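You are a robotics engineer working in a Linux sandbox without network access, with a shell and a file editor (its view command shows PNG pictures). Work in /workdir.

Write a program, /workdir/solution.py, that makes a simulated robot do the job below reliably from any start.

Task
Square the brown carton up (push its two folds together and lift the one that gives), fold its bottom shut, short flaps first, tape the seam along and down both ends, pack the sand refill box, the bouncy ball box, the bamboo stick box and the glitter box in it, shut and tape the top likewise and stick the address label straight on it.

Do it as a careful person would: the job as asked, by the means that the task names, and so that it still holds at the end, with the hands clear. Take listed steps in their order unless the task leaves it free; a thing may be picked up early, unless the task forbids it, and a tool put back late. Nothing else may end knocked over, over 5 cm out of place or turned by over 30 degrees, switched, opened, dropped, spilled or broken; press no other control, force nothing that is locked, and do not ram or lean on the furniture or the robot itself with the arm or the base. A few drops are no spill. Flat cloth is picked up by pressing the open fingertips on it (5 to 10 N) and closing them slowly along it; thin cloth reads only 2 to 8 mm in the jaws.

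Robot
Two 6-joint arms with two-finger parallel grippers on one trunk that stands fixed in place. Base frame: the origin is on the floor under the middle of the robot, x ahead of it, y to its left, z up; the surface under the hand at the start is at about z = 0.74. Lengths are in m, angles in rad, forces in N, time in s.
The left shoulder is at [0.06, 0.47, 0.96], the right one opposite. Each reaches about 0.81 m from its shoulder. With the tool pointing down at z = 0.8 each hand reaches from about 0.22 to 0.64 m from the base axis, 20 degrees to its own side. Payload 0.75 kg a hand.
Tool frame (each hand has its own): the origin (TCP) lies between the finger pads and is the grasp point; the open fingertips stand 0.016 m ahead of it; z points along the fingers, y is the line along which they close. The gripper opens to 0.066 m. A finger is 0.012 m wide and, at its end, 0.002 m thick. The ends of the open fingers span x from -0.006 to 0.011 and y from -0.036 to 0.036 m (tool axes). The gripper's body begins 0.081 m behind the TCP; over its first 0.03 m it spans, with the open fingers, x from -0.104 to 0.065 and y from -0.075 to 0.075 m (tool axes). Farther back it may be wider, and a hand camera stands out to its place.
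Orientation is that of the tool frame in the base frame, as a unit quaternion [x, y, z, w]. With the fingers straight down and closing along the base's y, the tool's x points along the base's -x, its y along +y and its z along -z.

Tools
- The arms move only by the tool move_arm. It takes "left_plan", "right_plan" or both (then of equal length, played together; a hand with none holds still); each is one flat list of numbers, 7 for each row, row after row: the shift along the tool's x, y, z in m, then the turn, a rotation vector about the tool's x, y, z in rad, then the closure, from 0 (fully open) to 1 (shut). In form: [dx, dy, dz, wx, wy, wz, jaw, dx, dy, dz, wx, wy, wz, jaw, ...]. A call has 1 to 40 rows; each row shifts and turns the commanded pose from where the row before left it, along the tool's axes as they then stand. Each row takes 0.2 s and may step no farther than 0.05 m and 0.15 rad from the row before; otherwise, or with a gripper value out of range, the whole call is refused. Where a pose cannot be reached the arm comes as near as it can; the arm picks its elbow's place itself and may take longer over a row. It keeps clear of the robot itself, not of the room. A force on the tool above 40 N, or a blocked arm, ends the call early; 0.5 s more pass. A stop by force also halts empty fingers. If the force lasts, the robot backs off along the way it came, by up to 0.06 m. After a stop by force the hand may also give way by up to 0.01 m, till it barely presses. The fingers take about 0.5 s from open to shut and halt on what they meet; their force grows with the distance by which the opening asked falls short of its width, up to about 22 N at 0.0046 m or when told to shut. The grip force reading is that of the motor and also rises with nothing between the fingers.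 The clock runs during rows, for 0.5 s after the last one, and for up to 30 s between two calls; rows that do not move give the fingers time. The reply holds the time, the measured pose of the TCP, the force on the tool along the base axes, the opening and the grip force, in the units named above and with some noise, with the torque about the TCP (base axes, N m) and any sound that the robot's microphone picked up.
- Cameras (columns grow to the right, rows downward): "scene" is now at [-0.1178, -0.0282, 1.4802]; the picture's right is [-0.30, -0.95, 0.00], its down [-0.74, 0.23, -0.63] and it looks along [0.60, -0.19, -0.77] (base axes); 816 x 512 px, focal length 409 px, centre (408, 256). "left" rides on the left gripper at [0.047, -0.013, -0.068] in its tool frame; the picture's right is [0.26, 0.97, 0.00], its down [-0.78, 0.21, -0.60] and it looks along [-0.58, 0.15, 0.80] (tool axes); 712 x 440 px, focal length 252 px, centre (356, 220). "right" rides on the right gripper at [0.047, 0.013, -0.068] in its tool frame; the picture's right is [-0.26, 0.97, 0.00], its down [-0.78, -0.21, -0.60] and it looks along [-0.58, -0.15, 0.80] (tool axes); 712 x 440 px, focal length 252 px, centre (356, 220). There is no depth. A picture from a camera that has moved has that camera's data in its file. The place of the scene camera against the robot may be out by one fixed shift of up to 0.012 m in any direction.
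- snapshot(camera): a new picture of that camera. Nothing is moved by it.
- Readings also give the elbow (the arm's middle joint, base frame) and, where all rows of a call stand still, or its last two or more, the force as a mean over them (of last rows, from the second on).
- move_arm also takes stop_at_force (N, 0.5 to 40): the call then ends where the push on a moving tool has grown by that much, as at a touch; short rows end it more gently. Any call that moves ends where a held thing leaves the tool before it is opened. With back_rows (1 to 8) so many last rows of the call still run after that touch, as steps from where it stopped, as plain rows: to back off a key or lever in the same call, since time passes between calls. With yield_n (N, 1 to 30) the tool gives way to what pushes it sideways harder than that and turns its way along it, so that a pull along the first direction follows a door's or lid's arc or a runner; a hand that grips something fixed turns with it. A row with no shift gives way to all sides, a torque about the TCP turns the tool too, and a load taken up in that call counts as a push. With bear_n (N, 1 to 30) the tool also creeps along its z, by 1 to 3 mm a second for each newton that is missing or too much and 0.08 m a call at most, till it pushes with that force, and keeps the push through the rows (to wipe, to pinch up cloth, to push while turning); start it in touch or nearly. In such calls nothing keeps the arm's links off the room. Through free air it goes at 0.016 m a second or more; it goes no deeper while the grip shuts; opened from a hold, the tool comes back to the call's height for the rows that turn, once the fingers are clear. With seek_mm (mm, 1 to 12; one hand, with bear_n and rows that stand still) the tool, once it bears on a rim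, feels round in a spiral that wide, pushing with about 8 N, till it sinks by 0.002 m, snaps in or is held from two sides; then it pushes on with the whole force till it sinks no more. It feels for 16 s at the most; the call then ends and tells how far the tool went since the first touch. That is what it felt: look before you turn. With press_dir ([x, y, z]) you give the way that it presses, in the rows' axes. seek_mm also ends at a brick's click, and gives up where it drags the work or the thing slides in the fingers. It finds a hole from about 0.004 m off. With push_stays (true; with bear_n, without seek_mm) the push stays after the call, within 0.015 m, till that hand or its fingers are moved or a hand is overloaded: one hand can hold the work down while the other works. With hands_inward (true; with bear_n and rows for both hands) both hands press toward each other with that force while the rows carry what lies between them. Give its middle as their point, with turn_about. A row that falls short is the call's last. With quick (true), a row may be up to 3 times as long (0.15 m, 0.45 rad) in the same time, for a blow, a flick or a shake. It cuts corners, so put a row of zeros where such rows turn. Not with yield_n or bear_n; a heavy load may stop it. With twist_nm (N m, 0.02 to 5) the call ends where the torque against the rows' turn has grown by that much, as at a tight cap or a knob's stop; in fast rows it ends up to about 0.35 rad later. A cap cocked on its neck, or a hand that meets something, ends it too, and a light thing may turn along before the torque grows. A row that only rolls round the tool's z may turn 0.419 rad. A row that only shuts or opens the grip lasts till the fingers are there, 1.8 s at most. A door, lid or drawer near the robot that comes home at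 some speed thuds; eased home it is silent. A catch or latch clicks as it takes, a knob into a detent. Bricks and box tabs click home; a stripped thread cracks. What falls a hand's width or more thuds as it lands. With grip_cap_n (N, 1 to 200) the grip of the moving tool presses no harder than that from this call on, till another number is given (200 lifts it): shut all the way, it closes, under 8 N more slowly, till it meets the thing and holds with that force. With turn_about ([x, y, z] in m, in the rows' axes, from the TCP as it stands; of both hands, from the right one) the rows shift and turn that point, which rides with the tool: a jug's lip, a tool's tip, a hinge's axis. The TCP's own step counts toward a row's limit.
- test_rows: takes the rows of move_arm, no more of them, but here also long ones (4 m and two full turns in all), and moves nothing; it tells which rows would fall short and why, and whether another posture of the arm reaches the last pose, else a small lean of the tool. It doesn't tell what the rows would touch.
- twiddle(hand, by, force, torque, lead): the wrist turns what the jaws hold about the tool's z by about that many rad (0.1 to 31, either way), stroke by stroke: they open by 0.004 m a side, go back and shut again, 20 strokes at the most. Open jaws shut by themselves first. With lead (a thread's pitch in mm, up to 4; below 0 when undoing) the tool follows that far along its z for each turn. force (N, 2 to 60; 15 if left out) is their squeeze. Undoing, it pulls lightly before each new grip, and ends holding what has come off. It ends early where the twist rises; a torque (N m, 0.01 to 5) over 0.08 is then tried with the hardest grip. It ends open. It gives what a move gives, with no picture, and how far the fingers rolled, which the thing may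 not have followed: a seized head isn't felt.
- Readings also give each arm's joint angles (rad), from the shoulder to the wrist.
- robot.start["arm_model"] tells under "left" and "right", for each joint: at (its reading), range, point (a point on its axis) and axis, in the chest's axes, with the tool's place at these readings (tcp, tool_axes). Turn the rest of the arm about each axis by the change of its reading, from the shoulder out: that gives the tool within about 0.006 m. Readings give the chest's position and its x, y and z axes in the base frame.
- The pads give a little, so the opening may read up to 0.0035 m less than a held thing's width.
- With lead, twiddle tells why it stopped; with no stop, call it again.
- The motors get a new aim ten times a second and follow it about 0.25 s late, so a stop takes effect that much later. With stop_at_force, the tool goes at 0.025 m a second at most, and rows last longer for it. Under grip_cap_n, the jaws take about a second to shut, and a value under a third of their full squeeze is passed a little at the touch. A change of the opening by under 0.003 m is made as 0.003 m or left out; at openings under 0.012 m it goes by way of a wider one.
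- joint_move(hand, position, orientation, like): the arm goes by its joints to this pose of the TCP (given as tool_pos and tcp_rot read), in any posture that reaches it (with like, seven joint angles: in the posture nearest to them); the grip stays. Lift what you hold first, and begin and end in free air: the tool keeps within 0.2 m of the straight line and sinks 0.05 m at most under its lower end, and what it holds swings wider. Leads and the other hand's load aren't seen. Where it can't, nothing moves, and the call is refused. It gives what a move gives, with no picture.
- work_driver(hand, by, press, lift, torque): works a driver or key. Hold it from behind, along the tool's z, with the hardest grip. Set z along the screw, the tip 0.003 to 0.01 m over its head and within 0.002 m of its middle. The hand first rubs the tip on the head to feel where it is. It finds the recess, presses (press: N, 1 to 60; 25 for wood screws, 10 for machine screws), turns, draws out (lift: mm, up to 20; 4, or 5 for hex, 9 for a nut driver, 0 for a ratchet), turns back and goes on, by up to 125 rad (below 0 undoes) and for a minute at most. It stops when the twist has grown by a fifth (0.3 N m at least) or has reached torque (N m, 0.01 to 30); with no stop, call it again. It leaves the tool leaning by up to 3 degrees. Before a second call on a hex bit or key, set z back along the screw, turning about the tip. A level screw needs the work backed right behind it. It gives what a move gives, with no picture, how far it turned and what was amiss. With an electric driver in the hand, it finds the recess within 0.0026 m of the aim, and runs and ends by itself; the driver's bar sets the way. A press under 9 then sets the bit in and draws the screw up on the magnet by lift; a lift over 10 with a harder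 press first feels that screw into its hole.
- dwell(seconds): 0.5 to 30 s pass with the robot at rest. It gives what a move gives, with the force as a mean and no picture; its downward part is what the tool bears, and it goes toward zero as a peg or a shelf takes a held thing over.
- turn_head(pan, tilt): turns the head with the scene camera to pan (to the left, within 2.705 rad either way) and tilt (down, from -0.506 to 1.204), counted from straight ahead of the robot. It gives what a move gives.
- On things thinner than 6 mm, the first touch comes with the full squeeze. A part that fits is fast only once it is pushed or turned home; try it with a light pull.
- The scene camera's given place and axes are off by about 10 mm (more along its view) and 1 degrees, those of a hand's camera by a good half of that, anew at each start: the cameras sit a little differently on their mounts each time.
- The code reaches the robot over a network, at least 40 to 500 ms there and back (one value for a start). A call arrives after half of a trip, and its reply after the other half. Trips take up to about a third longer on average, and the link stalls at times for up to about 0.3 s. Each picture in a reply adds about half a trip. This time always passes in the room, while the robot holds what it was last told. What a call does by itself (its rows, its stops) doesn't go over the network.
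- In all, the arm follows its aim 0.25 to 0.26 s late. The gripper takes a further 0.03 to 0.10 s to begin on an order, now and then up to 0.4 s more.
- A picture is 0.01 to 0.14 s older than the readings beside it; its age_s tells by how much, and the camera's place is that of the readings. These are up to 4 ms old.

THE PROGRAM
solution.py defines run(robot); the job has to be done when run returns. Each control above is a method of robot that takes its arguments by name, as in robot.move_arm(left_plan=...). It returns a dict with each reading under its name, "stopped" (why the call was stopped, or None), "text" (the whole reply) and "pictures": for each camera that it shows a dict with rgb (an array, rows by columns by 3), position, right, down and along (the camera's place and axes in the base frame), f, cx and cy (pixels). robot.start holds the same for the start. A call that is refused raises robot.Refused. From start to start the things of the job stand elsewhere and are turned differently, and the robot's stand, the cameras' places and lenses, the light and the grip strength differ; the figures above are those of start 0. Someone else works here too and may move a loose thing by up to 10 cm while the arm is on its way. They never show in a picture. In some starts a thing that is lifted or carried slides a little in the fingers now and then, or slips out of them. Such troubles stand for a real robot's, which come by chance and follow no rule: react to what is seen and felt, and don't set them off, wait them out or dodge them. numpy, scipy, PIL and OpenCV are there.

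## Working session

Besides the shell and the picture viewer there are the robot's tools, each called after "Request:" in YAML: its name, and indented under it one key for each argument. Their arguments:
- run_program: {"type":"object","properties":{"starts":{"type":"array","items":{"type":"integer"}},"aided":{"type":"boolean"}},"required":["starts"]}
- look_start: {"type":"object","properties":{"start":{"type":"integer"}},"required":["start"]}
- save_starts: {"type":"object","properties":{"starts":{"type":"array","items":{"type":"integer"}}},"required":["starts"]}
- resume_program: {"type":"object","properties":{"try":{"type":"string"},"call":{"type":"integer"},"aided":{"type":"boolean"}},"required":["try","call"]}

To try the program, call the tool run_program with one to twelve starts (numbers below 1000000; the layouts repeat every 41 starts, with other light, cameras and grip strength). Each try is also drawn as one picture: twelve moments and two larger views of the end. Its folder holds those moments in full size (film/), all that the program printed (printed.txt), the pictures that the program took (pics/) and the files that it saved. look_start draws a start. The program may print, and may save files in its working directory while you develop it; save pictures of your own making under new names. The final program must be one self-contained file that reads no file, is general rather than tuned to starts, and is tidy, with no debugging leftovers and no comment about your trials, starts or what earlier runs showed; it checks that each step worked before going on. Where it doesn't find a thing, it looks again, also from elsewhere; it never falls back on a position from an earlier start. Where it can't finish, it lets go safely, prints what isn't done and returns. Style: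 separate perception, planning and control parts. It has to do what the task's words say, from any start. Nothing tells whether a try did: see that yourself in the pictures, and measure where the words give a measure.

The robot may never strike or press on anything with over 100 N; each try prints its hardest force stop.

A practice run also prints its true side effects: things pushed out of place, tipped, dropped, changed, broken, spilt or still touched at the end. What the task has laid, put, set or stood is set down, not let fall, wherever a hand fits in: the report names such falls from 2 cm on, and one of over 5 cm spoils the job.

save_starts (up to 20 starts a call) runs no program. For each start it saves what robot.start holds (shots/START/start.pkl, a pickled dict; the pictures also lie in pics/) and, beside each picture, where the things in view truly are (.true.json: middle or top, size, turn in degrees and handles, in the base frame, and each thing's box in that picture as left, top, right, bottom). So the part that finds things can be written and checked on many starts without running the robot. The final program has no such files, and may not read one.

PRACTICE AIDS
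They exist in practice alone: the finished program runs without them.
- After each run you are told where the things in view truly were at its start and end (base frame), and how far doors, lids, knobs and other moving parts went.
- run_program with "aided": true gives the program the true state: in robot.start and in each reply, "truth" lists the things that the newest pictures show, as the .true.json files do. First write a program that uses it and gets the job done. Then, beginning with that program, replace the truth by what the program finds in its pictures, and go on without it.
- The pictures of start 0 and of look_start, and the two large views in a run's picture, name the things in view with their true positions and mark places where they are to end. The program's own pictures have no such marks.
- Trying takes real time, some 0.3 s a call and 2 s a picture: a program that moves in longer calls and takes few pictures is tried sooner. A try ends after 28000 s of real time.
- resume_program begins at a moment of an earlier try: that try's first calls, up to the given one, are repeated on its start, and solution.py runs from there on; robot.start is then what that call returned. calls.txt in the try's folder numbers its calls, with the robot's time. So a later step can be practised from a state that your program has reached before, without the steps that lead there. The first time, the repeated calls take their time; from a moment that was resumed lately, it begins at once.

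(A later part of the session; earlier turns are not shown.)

```bash
cd /workdir && sed -n 330,640p src/job.py
```

```text
                self.eyes.carton()

    def stand_up(self):
        place = self.place_for(shutting_merit, SHUTTING_PLACE, ON_FLAPS)
        if self.room.carton.lies():
            self.carry(partial(standing_up, place=place))
            lying, self.room.carton = self.room.carton, Carton(place)
            if self.eyes.carton(others=[lying]).lies():
                raise Trouble("the carton does not stand")
        for _ in range(3):
            off = np.pi / 2 - self.room.carton.skew
            if abs(off) < rad(6):
                return
            self.carry(partial(shearing, place=place, beyond=np.sign(off) * rad(25) + 0.8 * off, rows=25))
            self.room.carton = Carton(place)
            self.eyes.carton()

    def turn_over(self):
        if self.room.carton.frame[2, 3] < ON_BOTTOM + 0.03:
            return
        place = self.place_for(packing_merit, PACKING_PLACE, ON_BOTTOM, (0.012, 0.02, 6), 0.5)
        self.carry(partial(turning_over, place=place))
        before, self.room.carton = self.room.carton, Carton(place, flaps=[[0] * 4, [90] * 4])
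        if self.eyes.carton(others=[before]).frame[2, 3] > ON_BOTTOM + 0.03:
            raise Trouble("the carton does not turn over")

    # the flaps

    def spread_flaps(self):
        """Bend the long flaps outward, so that the hand fits between them."""
        rig = self.rig
        for seconds in (6, 12, 20):
            self.set_for(spreading_merit, PACKING_PLACE, 0.15, spans=(0.012, 0.02, 6))
            rig.set_jaw("left", 0.04)
            rig.set_jaw("right", 0)
            carton = self.reach_runs(lambda c: spreading_runs(c.rim(), c.flaps[0, 3]))
            far, own, first = partial(spread_far, carton.rim()), partial(spread_near, carton.rim()), carton.flaps[0, 3]
            rig.go(left=backed(far(first), 0.05), right=own(30))
            rig.settle(*HANDS)
            rig.go(left=far(first), right=own(12), shift=0.015)
            rig.grip(left=0)
            shares = np.linspace(0, 1, 8)
            rig.go(left=[far(first - s * (53 + first)) for s in shares], right=[own(5 - 62 * s) for s in shares], shift=0.008)
            rig.wait(seconds)
            rig.go(left=[far(-42), far(-25), far(-25)], right=[lifted(own(a), -0.003) for a in (-42, -20, 35)], shift=0.015)
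            rig.grip(left=0.03)
            rig.go(left=backed(far(-25), 0.07), right=lifted(own(35), 0.06))
            self.room.carton = self.room.carton.with_flaps(long=-22)
            if self.eyes.carton(flaps=LONG_FLAPS).flaps[0, LONG_FLAPS].max() < -13:
                return
        raise Trouble("the long flaps do not stay spread")

    def fold_short_flaps(self):
        rig = self.rig
        self.set_for(shutting_merit, SHUTTING_PLACE)
        rig.set_jaw("left", JAW_SPAN)
        rig.set_jaw("right", JAW_SPAN)
        angles = np.linspace(0, 145 if self.room.carton.frame[2, 3] > ON_BOTTOM + 0.03 else 128, 13)
        for _ in range(3):
            rim = self.reach_runs(lambda c: [[push_short(c.rim(), h, a) for a in (-28, *angles[::3])] for h in HANDS]).rim()
            rig.go(**{h: push_short(rim, h, -15) for h in HANDS})
            rig.settle(*HANDS)
            rig.go(**{h: [push_short(rim, h, a) for a in angles] for h in HANDS}, shift=0.008)
            rig.wait(5)
            rig.go(**{h: [push_short(rim, h, a) for a in (110, 85, 60)] + [lifted(push_short(rim, h, 20), 0.04)] for h in HANDS})
            self.room.carton = self.room.carton.with_flaps(short=70)
            if self.eyes.carton(flaps=SHORT_FLAPS).flaps[0, SHORT_FLAPS].min() > 55:
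                return
        raise Trouble("the short flaps do not stay down")

    def fold_long_flaps(self):
        rig = self.rig
        self.set_for(folding_merit, SHUTTING_PLACE, 0.15)
        rig.set_jaw("left", JAW_SPAN)
        rig.set_jaw("right", JAW_SPAN)

        def options(carton):
            rim, (_, near_angle, _, far_angle) = carton.rim(), carton.flaps[0]
            far, clear = partial(pinch_far, rim), press_short(rim, 35, -0.05)
            return {"left": [(None, [backed(clear, 0.07), clear, press_short(rim, 106), far(far_angle), far(25), far(68),
                                     backed(far(55), 0.06)])],
                    "right": [(yaw, [lifted(hold_shorts(rim, yaw, 50), 0.055), hold_shorts(rim, yaw, 104)]
                               + [push_near(rim, yaw, a) for a in (near_angle - 25, 98)]) for yaw in (-14, 14, 0, -25, 25)]}

        carton, keys = self.reach_carton(options)
        rim, (_, near_angle, _, far_angle) = carton.rim(), carton.flaps[0]
        far, own, hold = partial(pinch_far, rim), partial(push_near, rim, keys["right"]), partial(hold_shorts, rim, keys["right"])
        rig.go(left=press_short(rim, 35, -0.05), right=hold(45))
        rig.settle(*HANDS)
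        rig.go(left=[press_short(rim, 60, -0.044), press_short(rim, 85), press_short(rim, 106)], shift=0.008)
        rig.go(right=[hold(a) for a in (60, 75, 90, 104)], shift=0.008)
        rig.go(left=[press_short(rim, 70), far(far_angle)], shift=0.012)
        rig.grip(left=0)
        rig.go(left=[far(a) for a in np.linspace(far_angle, 38, 6)], shift=0.008)
        above = lifted(hold(104), 0.11)
        rig.go(right=above)
        rig.set_jaw("right", 0)
        rig.go(left=[far(50), far(60), far(70)], right=[above, lifted(own(near_angle - 25), 0.05), own(near_angle - 25)])
        rig.go(right=[own(a) for a in np.linspace(near_angle, 98, 8)], shift=0.01)
        rig.wait(3)
        rig.go(left=far(52))
        rig.grip(left=0.03)
        rig.go(left=backed(far(50), 0.06))
        rig.go(right=[own(70), own(40), lifted(own(10), 0.02)], shift=0.02)
        self.room.carton = carton.with_flaps(short=84, long=45)
        if self.eyes.carton(flaps=LONG_FLAPS).flaps[0, LONG_FLAPS].min() < 28:
            raise Trouble("the long flaps do not stay down")

    # taping

    def holds_gun(self):
        return 0.012 < self.rig.opening("right") < 0.034

    def take_gun(self):
        rig, room = self.rig, self.room
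        rig.set_jaw("right", JAW_SPAN)
        for _ in range(4):
            planned = room.gun
            kind = self.reach(("gun", "table"), right=gun_options(planned, GUN_GRIP))["right"]
            if near(self.eyes.gun(), planned, angle=0.05):
                break
        else:
            raise Trouble("the tape gun does not keep its place")
        grip, *lifting = (frame @ GUN_GRIP for frame in gun_lifting(room.gun, *kind))
        rig.go(right=over_gun(grip, 0.032))
        rig.settle("right")
        rig.go(right=grip, shift=0.015)
        rig.settle("right")
        rig.grip(right=0)
        if not self.holds_gun():
            raise Trouble("the tape gun is not in the fingers")
        self.gun_home = room.gun if self.gun_home is None else self.gun_home
        room.gun, self.gun_grip, rig.arms["right"].load = None, GUN_GRIP, balls_in_hand(GUN_GRIP, GUN_BALLS)
        rig.go(right=lifting)

    def put_gun_back(self):
        """Lay the gun where it was taken from; if it has slipped from the fingers, find it."""
        rig, room = self.rig, self.room
        try:
            if self.holds_gun():
                options = [(run, run[::-1]) for _, run in gun_options(self.gun_home, self.gun_grip)]
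                away, *lowering = self.reach(("table",), stay=True, right=options)["right"]
                rig.go(right=lowering[-2::-1], shift=0.015)
        except Trouble:
            if self.holds_gun():
                raise
        laid = self.holds_gun()
        room.gun, self.gun_grip, rig.arms["right"].load = self.gun_home, None, None
        if laid:
            rig.grip(right=0.05)
            rig.go(right=away)
        else:
            self.stand_back()
        if near(self.eyes.gun(), self.gun_home, 0.03, 0.35):
            self.gun_home = None

    def return_gun(self):
        for _ in range(3):
            if self.gun_home is None:
                return
            if self.gun_grip is None:
                self.take_gun()
            self.put_gun_back()
        if self.gun_home is not None:
            raise Trouble("the tape gun is not back in its place")

    def tape(self):
        rig = self.rig
        self.set_for(taping_merit, TAPING_PLACE, 0.3, spans=(0.012, 0.02, 3), enough=0.7)
        self.take_gun()
        rig.set_jaw("left", JAW_SPAN)
        rim = self.reach_runs(lambda c: ([hold_longs(c.rim(), 0.085), hold_longs(c.rim(), 0)], taping_run(c.rim(), GUN_GRIP)),
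                              ("carton", "table")).rim()
        self.gun_grip = self.eyes.grip_on_gun(GUN_GRIP)
        if not self.holds_gun() or follow("right", through(taping_run(rim, self.gun_grip)), rig.arms["right"].aim) is None:
            raise Trouble("the tape gun has slipped in the fingers")
        rig.go(left=[hold_longs(rim, 0.06, y=-0.006), hold_longs(rim, 0.03, y=-0.004)], shift=0.01)
        rig.set_jaw("left", 0.05)
        rig.go(left=hold_longs(rim, -0.008), shift=0.006)
        gun = Taping(rig, rim, self.gun_grip)
        gun.up_first_wall()
        gun.onto_top()
        rig.go(left=hold_longs(rim, 0.05, 0.12))
        rig.set_jaw("left", 0)
        self.room.carton = self.room.carton.with_flaps(90, 90)
        self.reach(("carton",), stay=True, left=[(None, [hold_beside_seam(rim, 0.04), hold_beside_seam(rim, 0)])])
        rig.go(left=hold_beside_seam(rim, -0.011), shift=0.01)
        gun.along_top()
        gun.down_last_wall()
        gun.tear_off()
        rig.go(left=hold_beside_seam(rim, 0.08))
        if self.eyes.carton(flaps=LONG_FLAPS).flaps[0, LONG_FLAPS].min() < 80:
            raise Trouble("the tape does not hold")

    # the label

    def label(self):
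        rig, room = self.rig, self.room
        self.set_for(labelling_merit, LABELLING_PLACE, 0.35, spans=(0.02, 0.02, 10))
        rig.set_jaw("left", 0.03)
        rig.set_jaw("right", 0.054)
        yaw, pitch, flip = self.reach(("feeder",), left=peeling_options(room, room.carton.rim()))["left"]
        run = peeling_run(self.eyes.feeder(), yaw, pitch, flip)
        rig.go(left=run[1])
        rig.settle("left")
        rig.go(left=run[2], shift=0.007)
        rig.grip(left=0)
        rig.go(left=run[3:], shift=0.012)
        rig.arms["left"].load = np.array([[0, 0, 0.06, 0.04], [0, -0.03 * flip, 0.09, 0.04]])
        rim = self.reach_runs(lambda c: (laying_run(c.rim(), yaw, flip), [dab(c.rim(), -0.09, 0.06), dab(c.rim(), -0.03, 0)])).rim()
        rig.arms["left"].load = None
        run = laying_run(rim, yaw, flip)
        rig.go(left=run[0])
        rig.settle(*HANDS)
        rig.go(left=run[1:], shift=0.006)
        rig.go(right=[dab(rim, -0.03, 0.02), dab(rim, -0.03, -0.004)], shift=0.012)
        rig.grip(left=0.013)
        rig.go(left=[shifted(run[-1], rim[:3, :3] @ (0.025, 0, 0.002)), backed(run[-1], 0.1)], shift=0.01)
        rig.go(right=[dab(rim, x, z) for x in (-0.03, -0.005, 0.02, 0.04, 0.058, -0.042) for z in (0.012, -0.006, -0.006, 0.012)], shift=0.02)
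        rig.go(right=dab(rim, -0.05, 0.07))
        self.stand_back()
        if self.eyes.label_on(self.eyes.carton().rim()) is None:
            raise Trouble("the label is not on the carton")


class Taping:
    """Rolls the held gun over the seam. Places are the roller's x and z in the rim frame, and the gun's pitch."""

    def __init__(self, rig, rim, grip):
        self.rig, self.rim, self.grip = rig, rim, grip
        self.roller = apply(inv(grip), ROLLER)
        self.key, self.trim, self.shift = vec(*TAPE_KEYS[0], 0, 0), vec(0, 0, 0.007), 0.0
        self.brace = rig.arms["left"].aim
        rig.heard("rip")

    def where(self):
        return apply(inv(self.rim) @ self.rig.pose("right"), self.roller) - self.shift * EX

    def roll(self, *keys, step=0.006):
        """Move through keys (x, z, pitch, force along x, force along z); True if more tape was laid."""
        rig, keys, run = self.rig, [self.key] + [vec(*key) for key in keys], []
        for a, b in zip(keys, keys[1:]):
            n = int(max(1, np.ceil(np.abs((b - a) / (step, step, 5, 2.5, 2.5)).max())))
            run += [a + (b - a) * (i + 1) / n for i in range(n)]
        self.key, rim = keys[-1], self.rim @ pose(self.trim + self.shift * EX)
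        way = rig.solve("right", [gun_at(rim, *key[:3]) @ self.grip for key in run])
        forces = [rim[:3, :3] @ (key[3], 0, key[4]) for key in run]
        rig.play(right=[pushing("right", q, self.roller, force) for q, force in zip(way, forces)],
                 left=[pushing("left", self.brace, (0, 0, TIP), -0.7 * force * (1, 1, 0)) for force in forces], persist=True)
        x, z, _, force_x, force_z = self.key
        free = vec(force_x == 0, 1, force_z == 0)
        self.trim = np.clip(self.trim - 0.6 * free * (self.where() - (x, 0, z)), -0.018, 0.018)
        return rig.heard("rip")

    def up_first_wall(self):
        self.roll((-0.15, -0.04, -55, 0, 0), (-0.13, TAPE_DOWN, -55, 0, 0), step=0.012)
        for push in (5, 7.5, 10, 12.5, 15):
            if self.roll((-ON_WALL, TAPE_DOWN, -55, push, 0)):
                break
        else:
            raise Trouble("the tape does not stick")
        self.roll((-ON_WALL, -0.04, -55, push + 1.5, 0), (-ON_WALL, -0.024, -55, push + 1.5, 0))
        self.roll((-ON_WALL, -0.004, -52, push + 1.5, 0))
        self.shift = np.clip(self.where()[0] + ON_WALL - 0.002, -0.01, 0.015)

    def onto_top(self):
        self.roll((-ON_WALL, 0.007, -38, 4, 0), (-0.109, 0.019, -18, 1, 0), (-0.1, ON_TOP + 0.005, -10, 0, 0))
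        for x in (-0.088, -0.078, -0.066):
            self.roll((x, ON_TOP + 0.005, -3, 0, 0))
            if self.where()[0] > -0.096:
                self.roll((x + 0.004, ON_TOP, 0, 1, -3), (x + 0.014, ON_TOP, 1, 1, -6.5), (-0.05, ON_TOP, 2, 0, -6.5))
                if self.where()[2] > ON_TOP - 0.01:
                    return
            self.roll((self.where()[0] - 0.003, 0.032, -3, 0, 0))
        raise Trouble("the tape gun does not get onto the top")

    def along_top(self):
        self.brace = self.rig.arms["left"].aim
        for x, pitch in ((0.0, 8), (0.05, 15), (0.093, 24)):
            self.roll((x, ON_TOP, pitch, 0, -6.5), step=0.008)

    def down_last_wall(self):
        self.roll((0.103, ON_TOP, 38, 0, -2), (0.116, 0.014, 53, 0, 0), (0.128, 0.004, 62, 0, 0), (0.128, -0.008, 62, 0, 0))
        for push in (8, 12):
            laid = [self.roll((ON_WALL, z, 62, -push, 0)) for z in (-0.008, -0.028, TAPE_DOWN)]
            if any(laid[1:]):
                return
            self.roll((0.128, TAPE_DOWN, 62, 0, 0), (0.128, -0.008, 62, 0, 0))

    def tear_off(self):
        self.roll((0.13, self.key[1], 45, 0, 0), (0.14, self.key[1], 32, 0, 0), (0.16, 0, 30, 0, 0), (0.17, 0.08, 30, 0, 0), step=0.012)


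def run(robot):
    job = Job(robot)
    todo = job.steps()
    for i, (name, step) in enumerate(todo):
        failure = job.attempt(step)
        if failure:
            print(f"Stopped, because {failure}. Not done: {', '.join(name for name, _ in todo[i:])}.")
            return
    print("The carton is packed, taped and labelled.")
```

```bash
cd /workdir && sed -n 1,250p src/ways.py
```

```text
# ------------------------------------------------ planning: poses of the hands

PARKING = [level(x, y, STAND, 0) for x, y in product((-0.017, 0.081), (-0.055, 0.035))]
STACKS = [(SAND, 1), (BALL, -1), (BAMBOO, 1), (GLITTER, -1)]
WALL = LONG + BOARD
OVER_BENT, ASTRIDE = 133, 0.03
SQUEEZING_PLACE, SHUTTING_PLACE = level(0.385, -0.08, TABLE, 0), level(0.38, -0.11, TABLE, rad(128))
PACKING_PLACE, LABELLING_PLACE = level(0.38, -0.085, TABLE, rad(105)), level(0.37, -0.16, TABLE, rad(125))
TAPING_PLACE = level(0.37, -0.12, TABLE, rad(130))
EDGE_ENDS = [np.arange(8) ^ bit for bit in (1, 2, 4)]


def aside(q):
    """A posture out of the way and out of the picture, with the wrist much as it is at q."""
    return vec(0, -0.45, 2.15, q[3], np.sign(q[4]) * np.clip(abs(q[4]), 0.5, 1.3), q[5])


def at(p, R, point=(0, 0, TIP)):
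    """The tool pose that puts a point of the tool, by default between the fingertips, at p."""
    return pose(np.asarray(p, float) - R @ point, R)


def leaning(toward, tilt, camera):
    """Axes of a tool that points down but for a lean, with its camera facing a given way."""
    z = -EZ * np.cos(rad(tilt)) - unit(toward) * np.sin(rad(tilt))
    return axes(z, cross(z, camera))


def lifted(T, by):
    return shifted(T, by * EZ)


def backed(T, by):
    return T @ pose((0, 0, -by))


def best_merit(hand, poses, blocks):
    return max((merit for merit, _ in rate(hand, poses, blocks)), default=-1.0)


def survey_postures(hand, middle, blocks, q, count=6):
    """Postures, as unlike as can be, from which the hand's camera looks at its side of the things."""
    found, target = [], vec(middle[0], max(middle[1] + 0.07, 0) if hand == "left" else middle[1] - 0.03, TABLE)
    for azimuth, tilt, roll in product(rad(np.arange(0, 360, 45)), (12, 35, 52), rad(np.arange(0, 360, 40))):
        T = at(target, leaning(rot_z(azimuth) @ EX, tilt, rot_z(roll) @ EX), (-0.06, 0, 0.19))
        found += [p for p in postures(hand, T) if p[4] * q[4] > 0 and ease(p) > 0.7 and np.abs(p[[3, 5]]).max() < 2
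                  and distances(arm_balls(hand, p), blocks).min() > 0.04]
    chosen, way = [], [q]
    for _ in range(min(count, len(found))):
        chosen.append(max(found, key=lambda p: min(np.linalg.norm((p - c) * (2, 2, 2, 1, 1.5, 0.6)) for c in chosen or [q])))
    while chosen:
        way.append(chosen.pop(int(np.argmin([np.abs(c - way[-1]).max() for c in chosen]))))
    return way[1:]


def balls_in_hand(held, balls):
    return np.column_stack([apply(inv(held), balls[:, :3]), balls[:, 3]])


def box_balls(box):
    return np.array([[x * box.size[0] / 4, 0, 0, 0.022] for x in (-1, 1)])


def box_grips(box, leans, rolls=(0,)):
    """Grips across a box's width: the tool's pose on the lying box, and on the box once the pads have aligned it."""
    spot = vec(0, 0, box.size[2] / 2 - 0.018)
    for roll, lean, half in product(rolls, leans, (0, np.pi)):
        R = leaning(EX, lean, EX)
        yield at(spot, rot_z(half) @ rot_x(rad(roll)) @ R), at(spot, R)


def plan_transfer(box, hands, grips, spots, pick_blocks, place_blocks):
    """The best way to take a box to one of the spots, as (merit, hand, grip, held, spot)."""
    best, best_worth = None, -np.inf
    for i, ((grip, held), hand) in enumerate(product(grips, hands)):
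        if 1 - 0.02 * i <= best_worth:
            break
        taken = box.frame @ grip
        merit = best_merit(hand, [lifted(taken, 0.07), taken], pick_blocks)
        for spot in spots:
            if merit - 0.02 * i > best_worth:
                put = lifted(spot, box.size[2] / 2) @ held
                both = min(merit, best_merit(hand, [lifted(put, 0.08), put], place_blocks))
                if both - 0.02 * i > best_worth:
                    best, best_worth = (both, hand, grip, held, spot), both - 0.02 * i
    return best


def nudge_runs(box, shift):
    """Options for pressing shut fingers on a box and sliding it."""
    top = apply(box.frame, (0, 0, box.size[2] / 2))
    for tilt, azimuth, camera in product((30, 50, 10), rad((180, 135, 225)), (1, -1)):
        toward = rot_z(azimuth) @ EX
        first = at(top, leaning(toward, tilt, -camera * toward))
        yield [first] + steps(first, shifted(first, shift), 0.01), [backed(first, 0.04), first, shifted(first, shift)]


def nudge_merit(room, name, grips, spots, shift):
    """How well a box can be slid by `shift` and then be taken."""
    box = room.boxes[name]
    way = [Box(shifted(box.frame, s * shift), box.size) for s in np.linspace(0.25, 1, 6)]
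    outline = np.vstack([(b.corners() + b.corners()[k] * s) / (1 + s) for b in way for k in EDGE_ENDS for s in (0, 1)])
    merit = min(clearance(outline, room.blocks(name, "table")) / 0.005, room.inside_table(way[-1].corners()) / 0.01)
    if merit > 0:
        merit = min(merit, plan_transfer(way[-1], HANDS, grips, spots, room.blocks(name, "table"), room.blocks(name))[0])
    return merit


def flat_outline(ground):
    s = np.linspace(-1, 1, 15)[:, None]
    rim = np.vstack([sign * e + s * f for sign in (1, -1) for e, f in ((EX, EY), (EY, EX))])
    return apply(ground, rim * (HIGH + FLAP, LONG + WIDE + BOARD, 0) + (0, -WIDE, 0.005))


def drag_runs(way):
    """Options for pressing open fingers on the flat carton and sliding it along a close run of places."""
    for tilt, toward, yaw in product((0, 25), (1, -1), (0, np.pi, np.pi / 2, -np.pi / 2)):
        if tilt or toward > 0:
            press = at((0, -0.09, 2 * BOARD), rot_z(yaw) @ leaning(toward * EX, tilt, EX))
            run = [ground @ press for ground in way]
            yield run, [lifted(run[0], 0.05), *run[::3], run[-1], lifted(run[-1], 0.05)]


def poke(ground, hand, y, z, tilt=17):
    """Open fingertips against a fold of the lying carton."""
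    out = SIDE[hand] * EY
    if hand == "left":
        return ground @ at((0, y + 0.0115, z), leaning(out, tilt, out), (0.006, 0, TIP))
    return ground @ at((0, y, z), leaning(out, tilt, out), (-0.006, 0, TIP))


def bend(ground, skew, out=0.0):
    """The right hand at the upper right fold of the lying carton, opened by `skew` degrees."""
    s = rad(skew)
    return poke(ground, "right", -WALL - 2 * WIDE * np.cos(s) - out, 2 * WIDE * np.sin(s) - 0.0105)


def squeeze_runs(ground):
    left, right = partial(poke, ground, "left"), partial(poke, ground, "right")
    return ([left(0.113, 0.06), left(0.111, -0.01), left(0.09, -0.012), left(0.1, -0.005, 40), left(0.13, 0.03, 35)],
            [right(-0.26, 0.06), right(-0.256, 0.005), right(-0.21, 0.005), bend(ground, 40), bend(ground, 80)])


def straddle(ground, flip, skew):
    """The right hand astride the upper right fold: one fingertip on the top wall, the other on the end wall."""
    s, tilt = rad(skew), np.interp(skew, (90, OVER_BENT), (40, 22))
    depth = ASTRIDE * np.sin(rad(tilt)) - BOARD
    lower = vec(0, -WALL - 2 * WIDE * np.cos(s) + depth * min(1 / np.tan(s), np.tan(rad(tilt))), BOARD + 2 * WIDE * np.sin(s) - depth)
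    return ground @ at(lower + ASTRIDE / 2 * rot_x(rad(tilt)) @ EY, leaning(-EY, tilt, flip * EX))


def stop_at_fold(ground, out, z):
    return poke(ground, "left", WALL + out, z, 42)


def bending_options(ground, skew):
    def own(flip):
        return [backed(straddle(ground, flip, skew), 0.04)] + [straddle(ground, flip, s) for s in (skew, 60, 92, OVER_BENT)]

    return {"left": [(None, [stop_at_fold(ground, *spot) for spot in ((0.01, 0.04), (0, 0.003), (0.05, 0.03), (0.13, 0.07))])],
            "right": [(flip, own(flip)) for flip in (1, -1)]}


def carton_room(carton, blocks):
    corners = carton.panels()
    return clearance([corners + s * (corners[:, k] - corners) for s in (0.25, 0.5, 0.75, 1) for k in EDGE_ENDS], blocks)


def squeeze_merit(room, ground):
    """How well the flat carton can be squared up and stood up where it lies."""
    blocks, outline = room.blocks("carton", "table"), flat_outline(ground)
    merit = min(clearance(outline, blocks) / 0.015, 2 + room.inside_table(outline) / 0.03)
    for skew in (35, 65, 92, 110, OVER_BENT):
        if merit > 0:
            merit = min(merit, carton_room(Carton.lying_on(ground, rad(skew)), blocks) / 0.015)
    for hand, run in zip(HANDS, squeeze_runs(ground)):
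        if merit > 0:
            merit = min(merit, best_merit(hand, run, blocks), choose(hand, bending_options(ground, 30)[hand], blocks)[0])
    if merit > 0.25:
        for hand, options in standing_up(Carton.lying_on(ground, np.pi / 2), SHUTTING_PLACE).items():
            merit = min(merit, 0.2 + choose(hand, options, blocks)[0])
    return merit


def best_place(merit_of, places, enough=0.7):
    """The first of the places that is good enough, or else the best."""
    best = (-np.inf, None)
    for place in places:
        best = max(best, (merit_of(place), place), key=lambda k: k[0])
        if best[0] >= enough:
            break
    return best


def places_round(place, z, spans):
    """Level frames at height z round a preferred one, the nearest first."""
    grid = sorted(product((0, 1, -1, 2, -2), repeat=3), key=lambda k: np.dot(k, k))
    return [level(place[0, 3] + i * spans[0], place[1, 3] + j * spans[1], z, yaw_of(place) + rad(k * spans[2])) for i, j, k in grid]


def drag_way(room, start, goal):
    """Places through which the flat carton passes the other things with the most room."""
    blocks = room.blocks("carton", "table")

    def room_along(grounds):
        return min(clearance(flat_outline(ground), blocks) for ground in through(grounds, 0.02, 0.1))

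    ways = [[start, goal]]
    for s, dx, dy in product((0.5, 0.15, 0.85), (0, -0.03, -0.06), (0, 0.04, -0.04, 0.08)):
        ways.append([start, shifted(pose(blend(start, goal, 0.5)[:3, 3], blend(start, goal, s)[:3, :3]), (dx, dy, 0)), goal])
    enough = min(0.01, clearance(flat_outline(start), blocks) - 0.002)
    return best_place(room_along, ways, enough)[1]


class Clamp:
    """One hand's part in carrying the carton between open fingertips on its end walls.

    The way lists (carton, share of the way that is done). `roll` turns the hand about the carton's length, away from
    its +z end, and `leans` tilt it toward that side, from the start to the end.
    """

    SQUEEZE = {"left": 0.005, "right": 0.014}

    def __init__(self, hand, way, height, roll, flip, *leans):
        up = rot_x(rad(roll)) @ EZ

        def hold(carton, share, out):
            b, s = rad(np.interp(share, np.linspace(0, 1, len(leans)), leans)), SIDE[hand]
            wall = carton.frame @ pose((s * LONG, 0, height), rot_z(carton.skew - np.pi / 2))
            R = axes(-s * EX * np.cos(b) - up * np.sin(b), flip * cross(EX, up))
            return wall @ at((s * (BOARD + max(out, 0) + 0.006 * abs(np.sin(b))), 0, 0), R), s * min(out, 0) * carton.frame[:3, 0]

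        self.before = [shifted(*hold(*way[0], out)) for out in (0.032, 0.012)]
        self.run = [shifted(*hold(*stage, -self.SQUEEZE[hand])) for stage in way]
        self.after = [shifted(*hold(*way[-1], out)) for out in (0.012, 0.035)]

    def option(self):
        return self, [self.before[0], *self.run[::2], self.after[1]]


def clamps(way, height, left, right):
    """Each hand's options for a carry; `left` and `right` list (roll, flip, leans)."""
    return {hand: [Clamp(hand, way, height, *kind).option() for kind in kinds] for hand, kinds in zip(HANDS, (left, right))}


def staged(frames, skews):
    """A close run through four frames, each with the share that is done of the way from the second to the third."""
    rise, cross_over, sink = (steps(A, B, 0.02, 0.08) for A, B in zip(frames, frames[1:]))
```

```bash
cd /workdir && sed -n 250,480p src/ways.py; cat src/plan.py
```

```text
    rise, cross_over, sink = (steps(A, B, 0.02, 0.08) for A, B in zip(frames, frames[1:]))
    way = ([(T, 0) for T in frames[:1] + rise] + [(T, (i + 1) / len(cross_over)) for i, T in enumerate(cross_over)]
           + [(T, 1) for T in sink])
    return [(Carton(T, np.interp(share, (0, 1), skews)), share) for T, share in way]


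def standing_up(carton, place):
    frame, goal = carton.frame, level(*place[:2, 3], ON_FLAPS + 0.001, yaw_of(place))
    way = staged([frame, lifted(frame, ON_FLAPS + 0.031 - frame[2, 3]), lifted(goal, 0.03), goal], (carton.skew, np.pi / 2))
    return clamps(way, 0, [(50, 1, 26, 24, 40), (50, 1, 46, 46, 52), (230, 1, -28, -20, -46)],
                  [(-50, 1, -40, 40, 40), (-50, 1, -52, 40, 40), (130, 1, 46, -8, -32)])


def turning_over(carton, place):
    depth = 0.033
    first, last = carton.frame @ pose((0, 0, -depth)), level(*place[:2, 3], ON_BOTTOM + depth + 0.002, yaw_of(place))
    way = []
    for s in np.linspace(0, 1, 45):
        share = np.clip((s - 0.15) / 0.7, 0, 1)
        axis = blend(first, last, share)
        axis[2, 3] = np.interp(s, (0, 0.15, 0.4, 0.6, 0.85, 1),
                               (first[2, 3], first[2, 3] + 0.04, 0.905, 0.905, last[2, 3] + 0.04, last[2, 3]))
        way.append((Carton(axis @ pose(R=rot_x(-np.pi * np.clip((s - 0.1) / 0.8, 0, 1))) @ pose((0, 0, depth))), share))
    return clamps(way, -depth, [(0, 1, 34, 6, -28), (0, 1, 34, 30, -38), (0, 1, 46, 14, -32)], [(0, 1, 46, 38, -24), (0, 1, 40, 25, -30)])


LEVEL_CLAMPS = [(0, flip, lean) for lean, flip in product((45, 35, 55), (1, -1))]


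def sliding(carton, place, height):
    frame, goal = carton.frame, level(*place[:2, 3], carton.frame[2, 3], yaw_of(place))
    way = staged([frame, lifted(frame, 0.003), lifted(goal, 0.003), goal], (carton.skew, np.pi / 2))
    return clamps(way, height, LEVEL_CLAMPS, LEVEL_CLAMPS)


def shearing(carton, place, beyond, rows):
    """Skew the standing carton beyond square, keep it so for some rows, and set it square at the place."""
    def at_skew(frame, skew):
        return Carton(lifted(frame, 0.003) @ pose(R=rot_z(-0.6 * (skew - np.pi / 2))), skew)

    bent = at_skew(place, np.pi / 2 + beyond)
    keys = [carton, Carton(lifted(carton.frame, 0.003), carton.skew), bent, at_skew(place, np.pi / 2), Carton(place)]
    way = [carton]
    for a, b in zip(keys, keys[1:]):
        n = max(len(steps(a.frame, b.frame, 0.02, 0.08)), int(np.ceil(abs(b.skew - a.skew) / 0.1)))
        way += [Carton(blend(a.frame, b.frame, s), a.skew + s * (b.skew - a.skew)) for s in np.arange(1, n + 1) / n]
        way += [b] * rows * (b is bent)
    return clamps([(stage, 0) for stage in way], 0, LEVEL_CLAMPS, LEVEL_CLAMPS)


def on_flap(out, half, drop, angle, radius, off):
    """A point beside a flap folded by `angle`: `radius` from its hinge and `off` outside it (rim frame)."""
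    f = rad(angle)
    return out * (half - radius * np.sin(f) + off * np.cos(f)) + EZ * (radius * np.cos(f) + off * np.sin(f) - drop)


def push_short(rim, hand, angle):
    out = SIDE[hand] * EX
    radius = np.interp(angle, (0, 50, 90, 110), (0.047, 0.04, 0.034, 0.03))
    return rim @ at(on_flap(out, LONG, BOARD, angle, radius, 0.0075), leaning(out, 35, -out))


def hold_shorts(rim, yaw, angle):
    """The right hand with one open fingertip on its short flap and the other over the far one."""
    p = on_flap(-EX, LONG, BOARD, angle, 0.06, 0.002) + 0.04 * EY
    return rim @ at(p, leaning(EY, 3, rot_z(rad(yaw)) @ -EY), (0, 0.035, TIP))


def press_short(rim, angle, y=-0.04):
    """The left hand, open round the far long flap, with its inner fingertip on its short flap."""
    return rim @ at(on_flap(EX, LONG, BOARD, angle, 0.038, 0.009) + (y - 0.033) * EY, leaning(EX, 65, EX))


def on_far_hinge(rim, angle):
    return rim @ pose((0, -WIDE - BOARD / 2, 0), rot_x(-rad(angle)))


def pinch_far(rim, angle):
    """The left hand on the near end of the far long flap."""
    return on_far_hinge(rim, angle) @ pose((0.078, 0, 0.047), leaning(EX, 68, EX))


def push_near(rim, yaw, angle):
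    """The right hand on the outside of the near long flap."""
    p = on_flap(EY, WIDE + BOARD / 2, 0, angle, 0.055 - 0.0001 * angle, 0.008) - 0.02 * EX
    return rim @ at(p, leaning((-0.8, 1, 0), 36, rot_z(rad(yaw)) @ -EY))


def spread_far(rim, angle):
    """The left hand on the upper edge of the far long flap."""
    return on_far_hinge(rim, angle) @ at((0.03, 0, 0.049), leaning(EX, 55, EX))


def spread_near(rim, angle):
    """The right hand's shut fingers on the inside of the near long flap."""
    p = on_flap(EY, WIDE + BOARD / 2, 0, angle, 0.052, -0.005) + (-0.035, 0.00028 * max(0, -angle), 0)
    return rim @ at(p, leaning((-1, -0.7, 0), 38, EX))


def spreading_runs(rim, far_angle=0):
    far, own = partial(spread_far, rim), partial(spread_near, rim)
    return ([backed(far(far_angle), 0.07), far(far_angle), far(-53), backed(far(-25), 0.07)],
            [lifted(own(35), 0.06), own(35), own(-60)])


def hold_longs(rim, z, x=0.06, y=0.0):
    return rim @ at((x, y, z), leaning(EX, 66, EX))


def hold_beside_seam(rim, z):
    toward = vec(0.5, -1, 0)
    return rim @ at((0.016, -0.054, z), leaning(toward, 52, -toward))


TAPE_DOWN, ON_WALL, ON_TOP = -0.047, WALL + ROLLER_RADIUS, BOARD / 2 + ROLLER_RADIUS
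TAPE_KEYS = [(-0.15, -0.03, -55), (-ON_WALL, TAPE_DOWN, -55), (-ON_WALL, 0.012, -52), (-0.09, ON_TOP, 0), (0.02, ON_TOP, 10),
             (0.095, ON_TOP, 22), (0.128, 0.012, 62), (ON_WALL, TAPE_DOWN, 62), (0.15, TAPE_DOWN, 40), (0.17, 0.08, 30)]


def gun_at(rim, x, z, pitch, y=0.0):
    """The gun's frame with its roller at (x, y, z) over the seam, tipped along the seam by `pitch`."""
    c, s = np.cos(rad(pitch)), np.sin(rad(pitch))
    ahead, side = -EZ * c - EX * s, EZ * s - EX * c
    return rim @ at((x, y, z), np.column_stack([ahead, side, cross(ahead, side)]), ROLLER)


def taping_run(rim, grip):
    return [gun_at(rim, *key) @ grip for key in TAPE_KEYS]


def gun_lifting(gun, yaw, roll, pitch):
    """The gun's frames as it is stood up on its roller, which keeps its weight from twisting it in the fingers."""
    pinch, frames = apply(gun, GUN_PINCH), []
    for s in np.linspace(0, 1, 8):
        T = at(pinch, gun[:3, :3] @ rot_z(rad(yaw)) @ rot_y(s * rad(pitch)) @ rot_x(s * rad(roll)), GUN_PINCH)
        lowest = apply(T, ROLLER + (0, 0, TABLE - GUN_Z))[2] - ROLLER_RADIUS * np.hypot(*T[2, :2])
        frames.append(lifted(T, TABLE - lowest))
    return frames + [lifted(frames[-1], 0.05)]


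GUN_LIFTS = [(yaw, *tip) for yaw in (0, 7, -7, 14, -14) for tip in ((50, 28), (35, 45), (-50, 28), (-35, 45))]


def over_gun(grip, by):
    return lifted(backed(grip, 0.35 * by), 0.73 * by)


def gun_options(gun, grip):
    """Options for the run from above the lying gun, onto it, and up with it."""
    def run(kind):
        poses = [frame @ grip for frame in gun_lifting(gun, *kind)]
        return [over_gun(poses[0], 0.045)] + poses

    return [(kind, run(kind)) for kind in GUN_LIFTS]


def standing_merit(room, place, runs):
    """How well the carton stands at a place, and the hands can make the runs (hand, poses) there."""
    blocks, corners = room.blocks("carton", "gun"), apply(place, CORNERS * (WALL, WIDE + BOARD, HIGH))
    merit = min(1.7 + room.inside_table(corners) / 0.03, clearance(corners, room.blocks("carton", "table")) / 0.02)
    for hand, poses in runs:
        if merit > 0:
            merit = min(merit, best_merit(hand, poses, blocks))
    return merit


def folding_merit(room, place):
    rim = lifted(place, HIGH)
    runs = [("left", [press_short(rim, 35), press_short(rim, 106)] + [pinch_far(rim, angle) for angle in (-25, 25, 68)])]
    return standing_merit(room, place, runs + [(hand, [push_short(rim, hand, a) for a in (-25, 60, 125)]) for hand in HANDS])


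def taping_merit(room, place):
    rim = lifted(place, HIGH)
    return standing_merit(room, place, [("left", [hold_beside_seam(rim, 0)]), ("left", [hold_longs(rim, 0)]),
                                        ("right", taping_run(rim, GUN_GRIP))])


def shutting_merit(room, place):
    merit = folding_merit(room, place)
    return merit if merit <= 0 else min(merit, 0.3 + taping_merit(room, place))


def spreading_merit(room, place):
    return standing_merit(room, place, list(zip(HANDS, spreading_runs(lifted(place, HIGH)))))


def packing_merit(room, place):
    merit = spreading_merit(room, place)
    if merit > 0:
        for hand, options in turning_over(room.carton, place).items():
            merit = min(merit, choose(hand, options, room.blocks("carton"))[0])
    return merit


def pinching(yaw, pitch, flip):
    """Axes of a tool that points along x, but for its yaw and its pitch, with one finger over the other."""
    return rot_z(rad(yaw)) @ axes((np.cos(rad(pitch)), 0, -np.sin(rad(pitch))), flip * EZ)


def peeling_run(feeder, yaw, pitch, flip):
    """From before the label's overhanging end, onto it, and away with it."""
    keys = ((-0.035, 0.012), (-0.015, 0), (0.013, 0), (-0.02, 0.015), (-0.07, 0.05), (-0.09, 0.11))
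    return [feeder @ at((x - LABEL_HALF[0], 0, z), pinching(yaw, pitch, flip)) for x, z in keys]


def laying_run(rim, yaw, flip):
    """The hand that lays the label along the seam, its free end first."""
    keys = ((0.03, 0.12, 15), (0.03, 0.07, 15), (0.042, 0.04, 22), (0.05, 0.02, 30), (0.053, 0.009, 35))
    return [rim @ at((x, 0, z), pinching(180 + yaw, pitch, flip)) for x, z, pitch in keys]


LABEL_PINCHES = list(product((0, -20, 20, -40, -55), (25, 32), (1, -1)))


def peeling_options(room, rim):
    blocks = room.blocks("carton")
    return [(kind, peeling_run(room.feeder, *kind)) for kind in LABEL_PINCHES
            if best_merit("left", laying_run(rim, kind[0], kind[2]), blocks) > 0.25]


def labelling_merit(room, place):
    merit = standing_merit(room, place, [("right", [dab(lifted(place, HIGH), x, 0) for x in (-0.09, 0.06)])])
    if merit > 0:
        blocks = np.vstack([room.blocks("carton", "feeder"), [Carton(place, flaps=np.full((2, 4), 90)).block()]])
        merit = min(merit, choose("left", peeling_options(room, lifted(place, HIGH)), blocks)[0])
    return merit


def dab(rim, x, z):
    return rim @ at((x, 0, z), leaning(-EX, 25, EX))


# -------------------------------------------------- planning: ways of the arms

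HAND_BALLS = np.array(
    [[0, s * y, z, r] for s in (1, -1) for y, z, r in ((0.033, 0.012, 0.004), (0.04, -0.03, 0.018), (0.055, -0.10, 0.024))]
    + [[0, 0, 0.012, 0.004], [0, 0, -0.105, 0.03], [0, 0, -0.15, 0.036], [0, 0, -0.2, 0.042],
       [0.05, 0, -0.08, 0.018], [-0.05, 0, -0.105, 0.022], [-0.082, 0, -0.11, 0.028]])
FINGERTIPS, HAND_BODY = [0, 3, 6], [2, 5, 7, 8, 9, 10, 11, 12]
SINGULAR = 0.22
STIFFNESS = vec(200, 200, 300, 60, 60, 20)


def arm_balls(hand, q, load=None):
    """Balls (x, y, z, radius) that cover the hand, what it holds, and the forearm."""
    T, elbow, wrist, _ = chain(hand, q)
    own = HAND_BALLS if load is None else np.vstack([HAND_BALLS, load])
    forearm = [[*(wrist + (elbow - wrist) * s), 0.04] for s in (0.25, 0.5, 0.75, 1)]
    return np.vstack([np.column_stack([apply(T, own[:, :3]), own[:, 3]]), forearm])


def distances(balls, blocks):
    """The distance of each ball from the nearest obstacle."""
    local = balls[:, :3] @ blocks[:, :3, :3].transpose(0, 2, 1) + blocks[:, None, :3, 3]
    out = np.abs(local) - blocks[:, None, 3, :3]
    return (np.linalg.norm(np.maximum(out, 0), axis=2) + np.minimum(out.max(axis=2), 0)).min(axis=0) - balls[:, 3]


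def clearance(points, blocks):
    points = np.reshape(points, (-1, 3))
    return distances(np.column_stack([points, np.zeros(len(points))]), blocks).min()


def separation(a, b):
    return (np.linalg.norm(a[:, None, :3] - b[None, :, :3], axis=2) - a[:, None, 3] - b[None, :, 3]).min()


def ease(way):
    """How well postures keep from the joints' ends, the straight wrist and the stretched elbow: 1 is ample."""
    q = np.atleast_2d(way)
    return min((q - JOINT_LOW).min() / 0.2, (JOINT_HIGH - q).min() / 0.2, (np.abs(q[:, 4]).min() - 0.15) / 0.2,
               (q[:, 2].min() - 0.5) / 0.5)


def follow(hand, poses, q):
    """Joint angles along a close run of poses, beginning at q; None if the arm cannot follow."""
    way = [q]
    for T in poses:
        q = inverse(hand, T, way[-1])
        if q is None or np.abs(q - way[-1]).max() > 0.8 or q[4] * way[-1][4] < 0:
            return None
        way.append(q)
    return way


def rate(hand, poses, blocks):
    """Merit (1 is ample, 0 is just possible) and first joint angles of each posture that can follow the poses."""
    if not all(postures(hand, T) for T in poses):
        return []
    run, found = through(poses, 0.04, 0.16), []
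    for q in postures(hand, poses[0]):
        way = follow(hand, run, q)
        if way is not None:
            balls = np.array([arm_balls(hand, q) for q in way])
            balls[:, FINGERTIPS, 3] -= 0.012
            over_table = (balls[:, HAND_BODY, 2] - balls[:, HAND_BODY, 3]).min() - TABLE
            found.append((min(ease(way), distances(balls.reshape(-1, 4), blocks).min() / 0.02, over_table / 0.012, 1.0), way[0]))
    return found


def choose(hand, options, blocks, near=None):
    """The best of the options (key, poses), listed by preference, as (merit, key, first joint angles)."""
    best, best_worth = (-np.inf, None, None), -np.inf
    for i, (key, poses) in enumerate(options):
        handicap = 0.5 * i / max(len(options), 8)
        if 1 - handicap <= best_worth:
            break
        for merit, q in rate(hand, poses, blocks):
            detour = 0 if near is None else 0.02 * np.abs(q - near).sum() + 0.1 * (q[4] * near[4] < 0)
            worth = merit - handicap - detour - (merit <= 0)
            if worth > best_worth:
                best, best_worth = (merit, key, q), worth
    return best


def between(corners, step=0.07):
    """Joint angles along straight lines in joint space."""
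    return [corners[0]] + [a + (b - a) * s for a, b in zip(corners, corners[1:])
                           for s in np.linspace(0, 1, 2 + int(np.abs(b - a).max() / step))[1:]]


def free_way(hand, start, goal, blocks, other, load=None, wanted=0.025):
    """Corners of a joint path that keeps clear of the obstacles and of the other arm's balls."""
    def room(q):
        balls = arm_balls(hand, q, load)
        return min(distances(balls, blocks).min(), separation(balls, other) - 0.01)

    def raised(q, by):
        return np.clip(q + by * vec(0, -1, 0.25, 0, 0, 0), JOINT_LOW + 0.05, JOINT_HIGH - 0.05)

    def risen(q, by):
        if by == 0:
            return q
        way = follow(hand, steps(forward(hand, q), shifted(forward(hand, q), by * EZ)), q)
        return way[-1] if way and ease(way[-1]) > 0 else raised(q, 2.2 * by)

    ends = room(start), room(goal)
    best = (-np.inf, None)
    for a, b, c in sorted(product((0, 0.06, 0.14), (0, 0.06, 0.14), (0, 0.3, 0.7)), key=lambda k: np.dot(k, (1, 1, 0.4))):
        first, last = risen(start, a), risen(goal, b)
        middle = [raised((first + last) / 2, c)]
        if start[4] * goal[4] < 0:
            middle = [np.r_[middle[0][:4], (SINGULAR + 0.05) * np.sign(q[4]), middle[0][5]] for q in (start, goal)]
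        corners = [start, first, *middle, last, goal]
        way = np.array(between(corners))
        moved = [np.abs(way - q).max(axis=1) for q in (start, goal)]
        needed = np.minimum(wanted, np.minimum(ends[0] + 0.04 * moved[0], ends[1] + 0.04 * moved[1]) - 0.004)
        spare = min(room(q) - n for q, n in zip(way, needed))
        best = max(best, (spare, corners), key=lambda k: k[0])
        if spare >= 0:
            break
    if best[0] < -0.02:
        raise Trouble(f"there is no free way for the {hand} arm")
    return best[1]


def pushing(hand, q, point, force):
    """The aim with which a point of the tool, held up at posture q, pushes with a force."""
    T, elbow, wrist, joint_axes = chain(hand, q)
    levers = apply(T, point) - np.array([SHOULDER[hand]] * 2 + [elbow] + [wrist] * 3)
    return q + np.cross(joint_axes, levers) @ force / STIFFNESS
```

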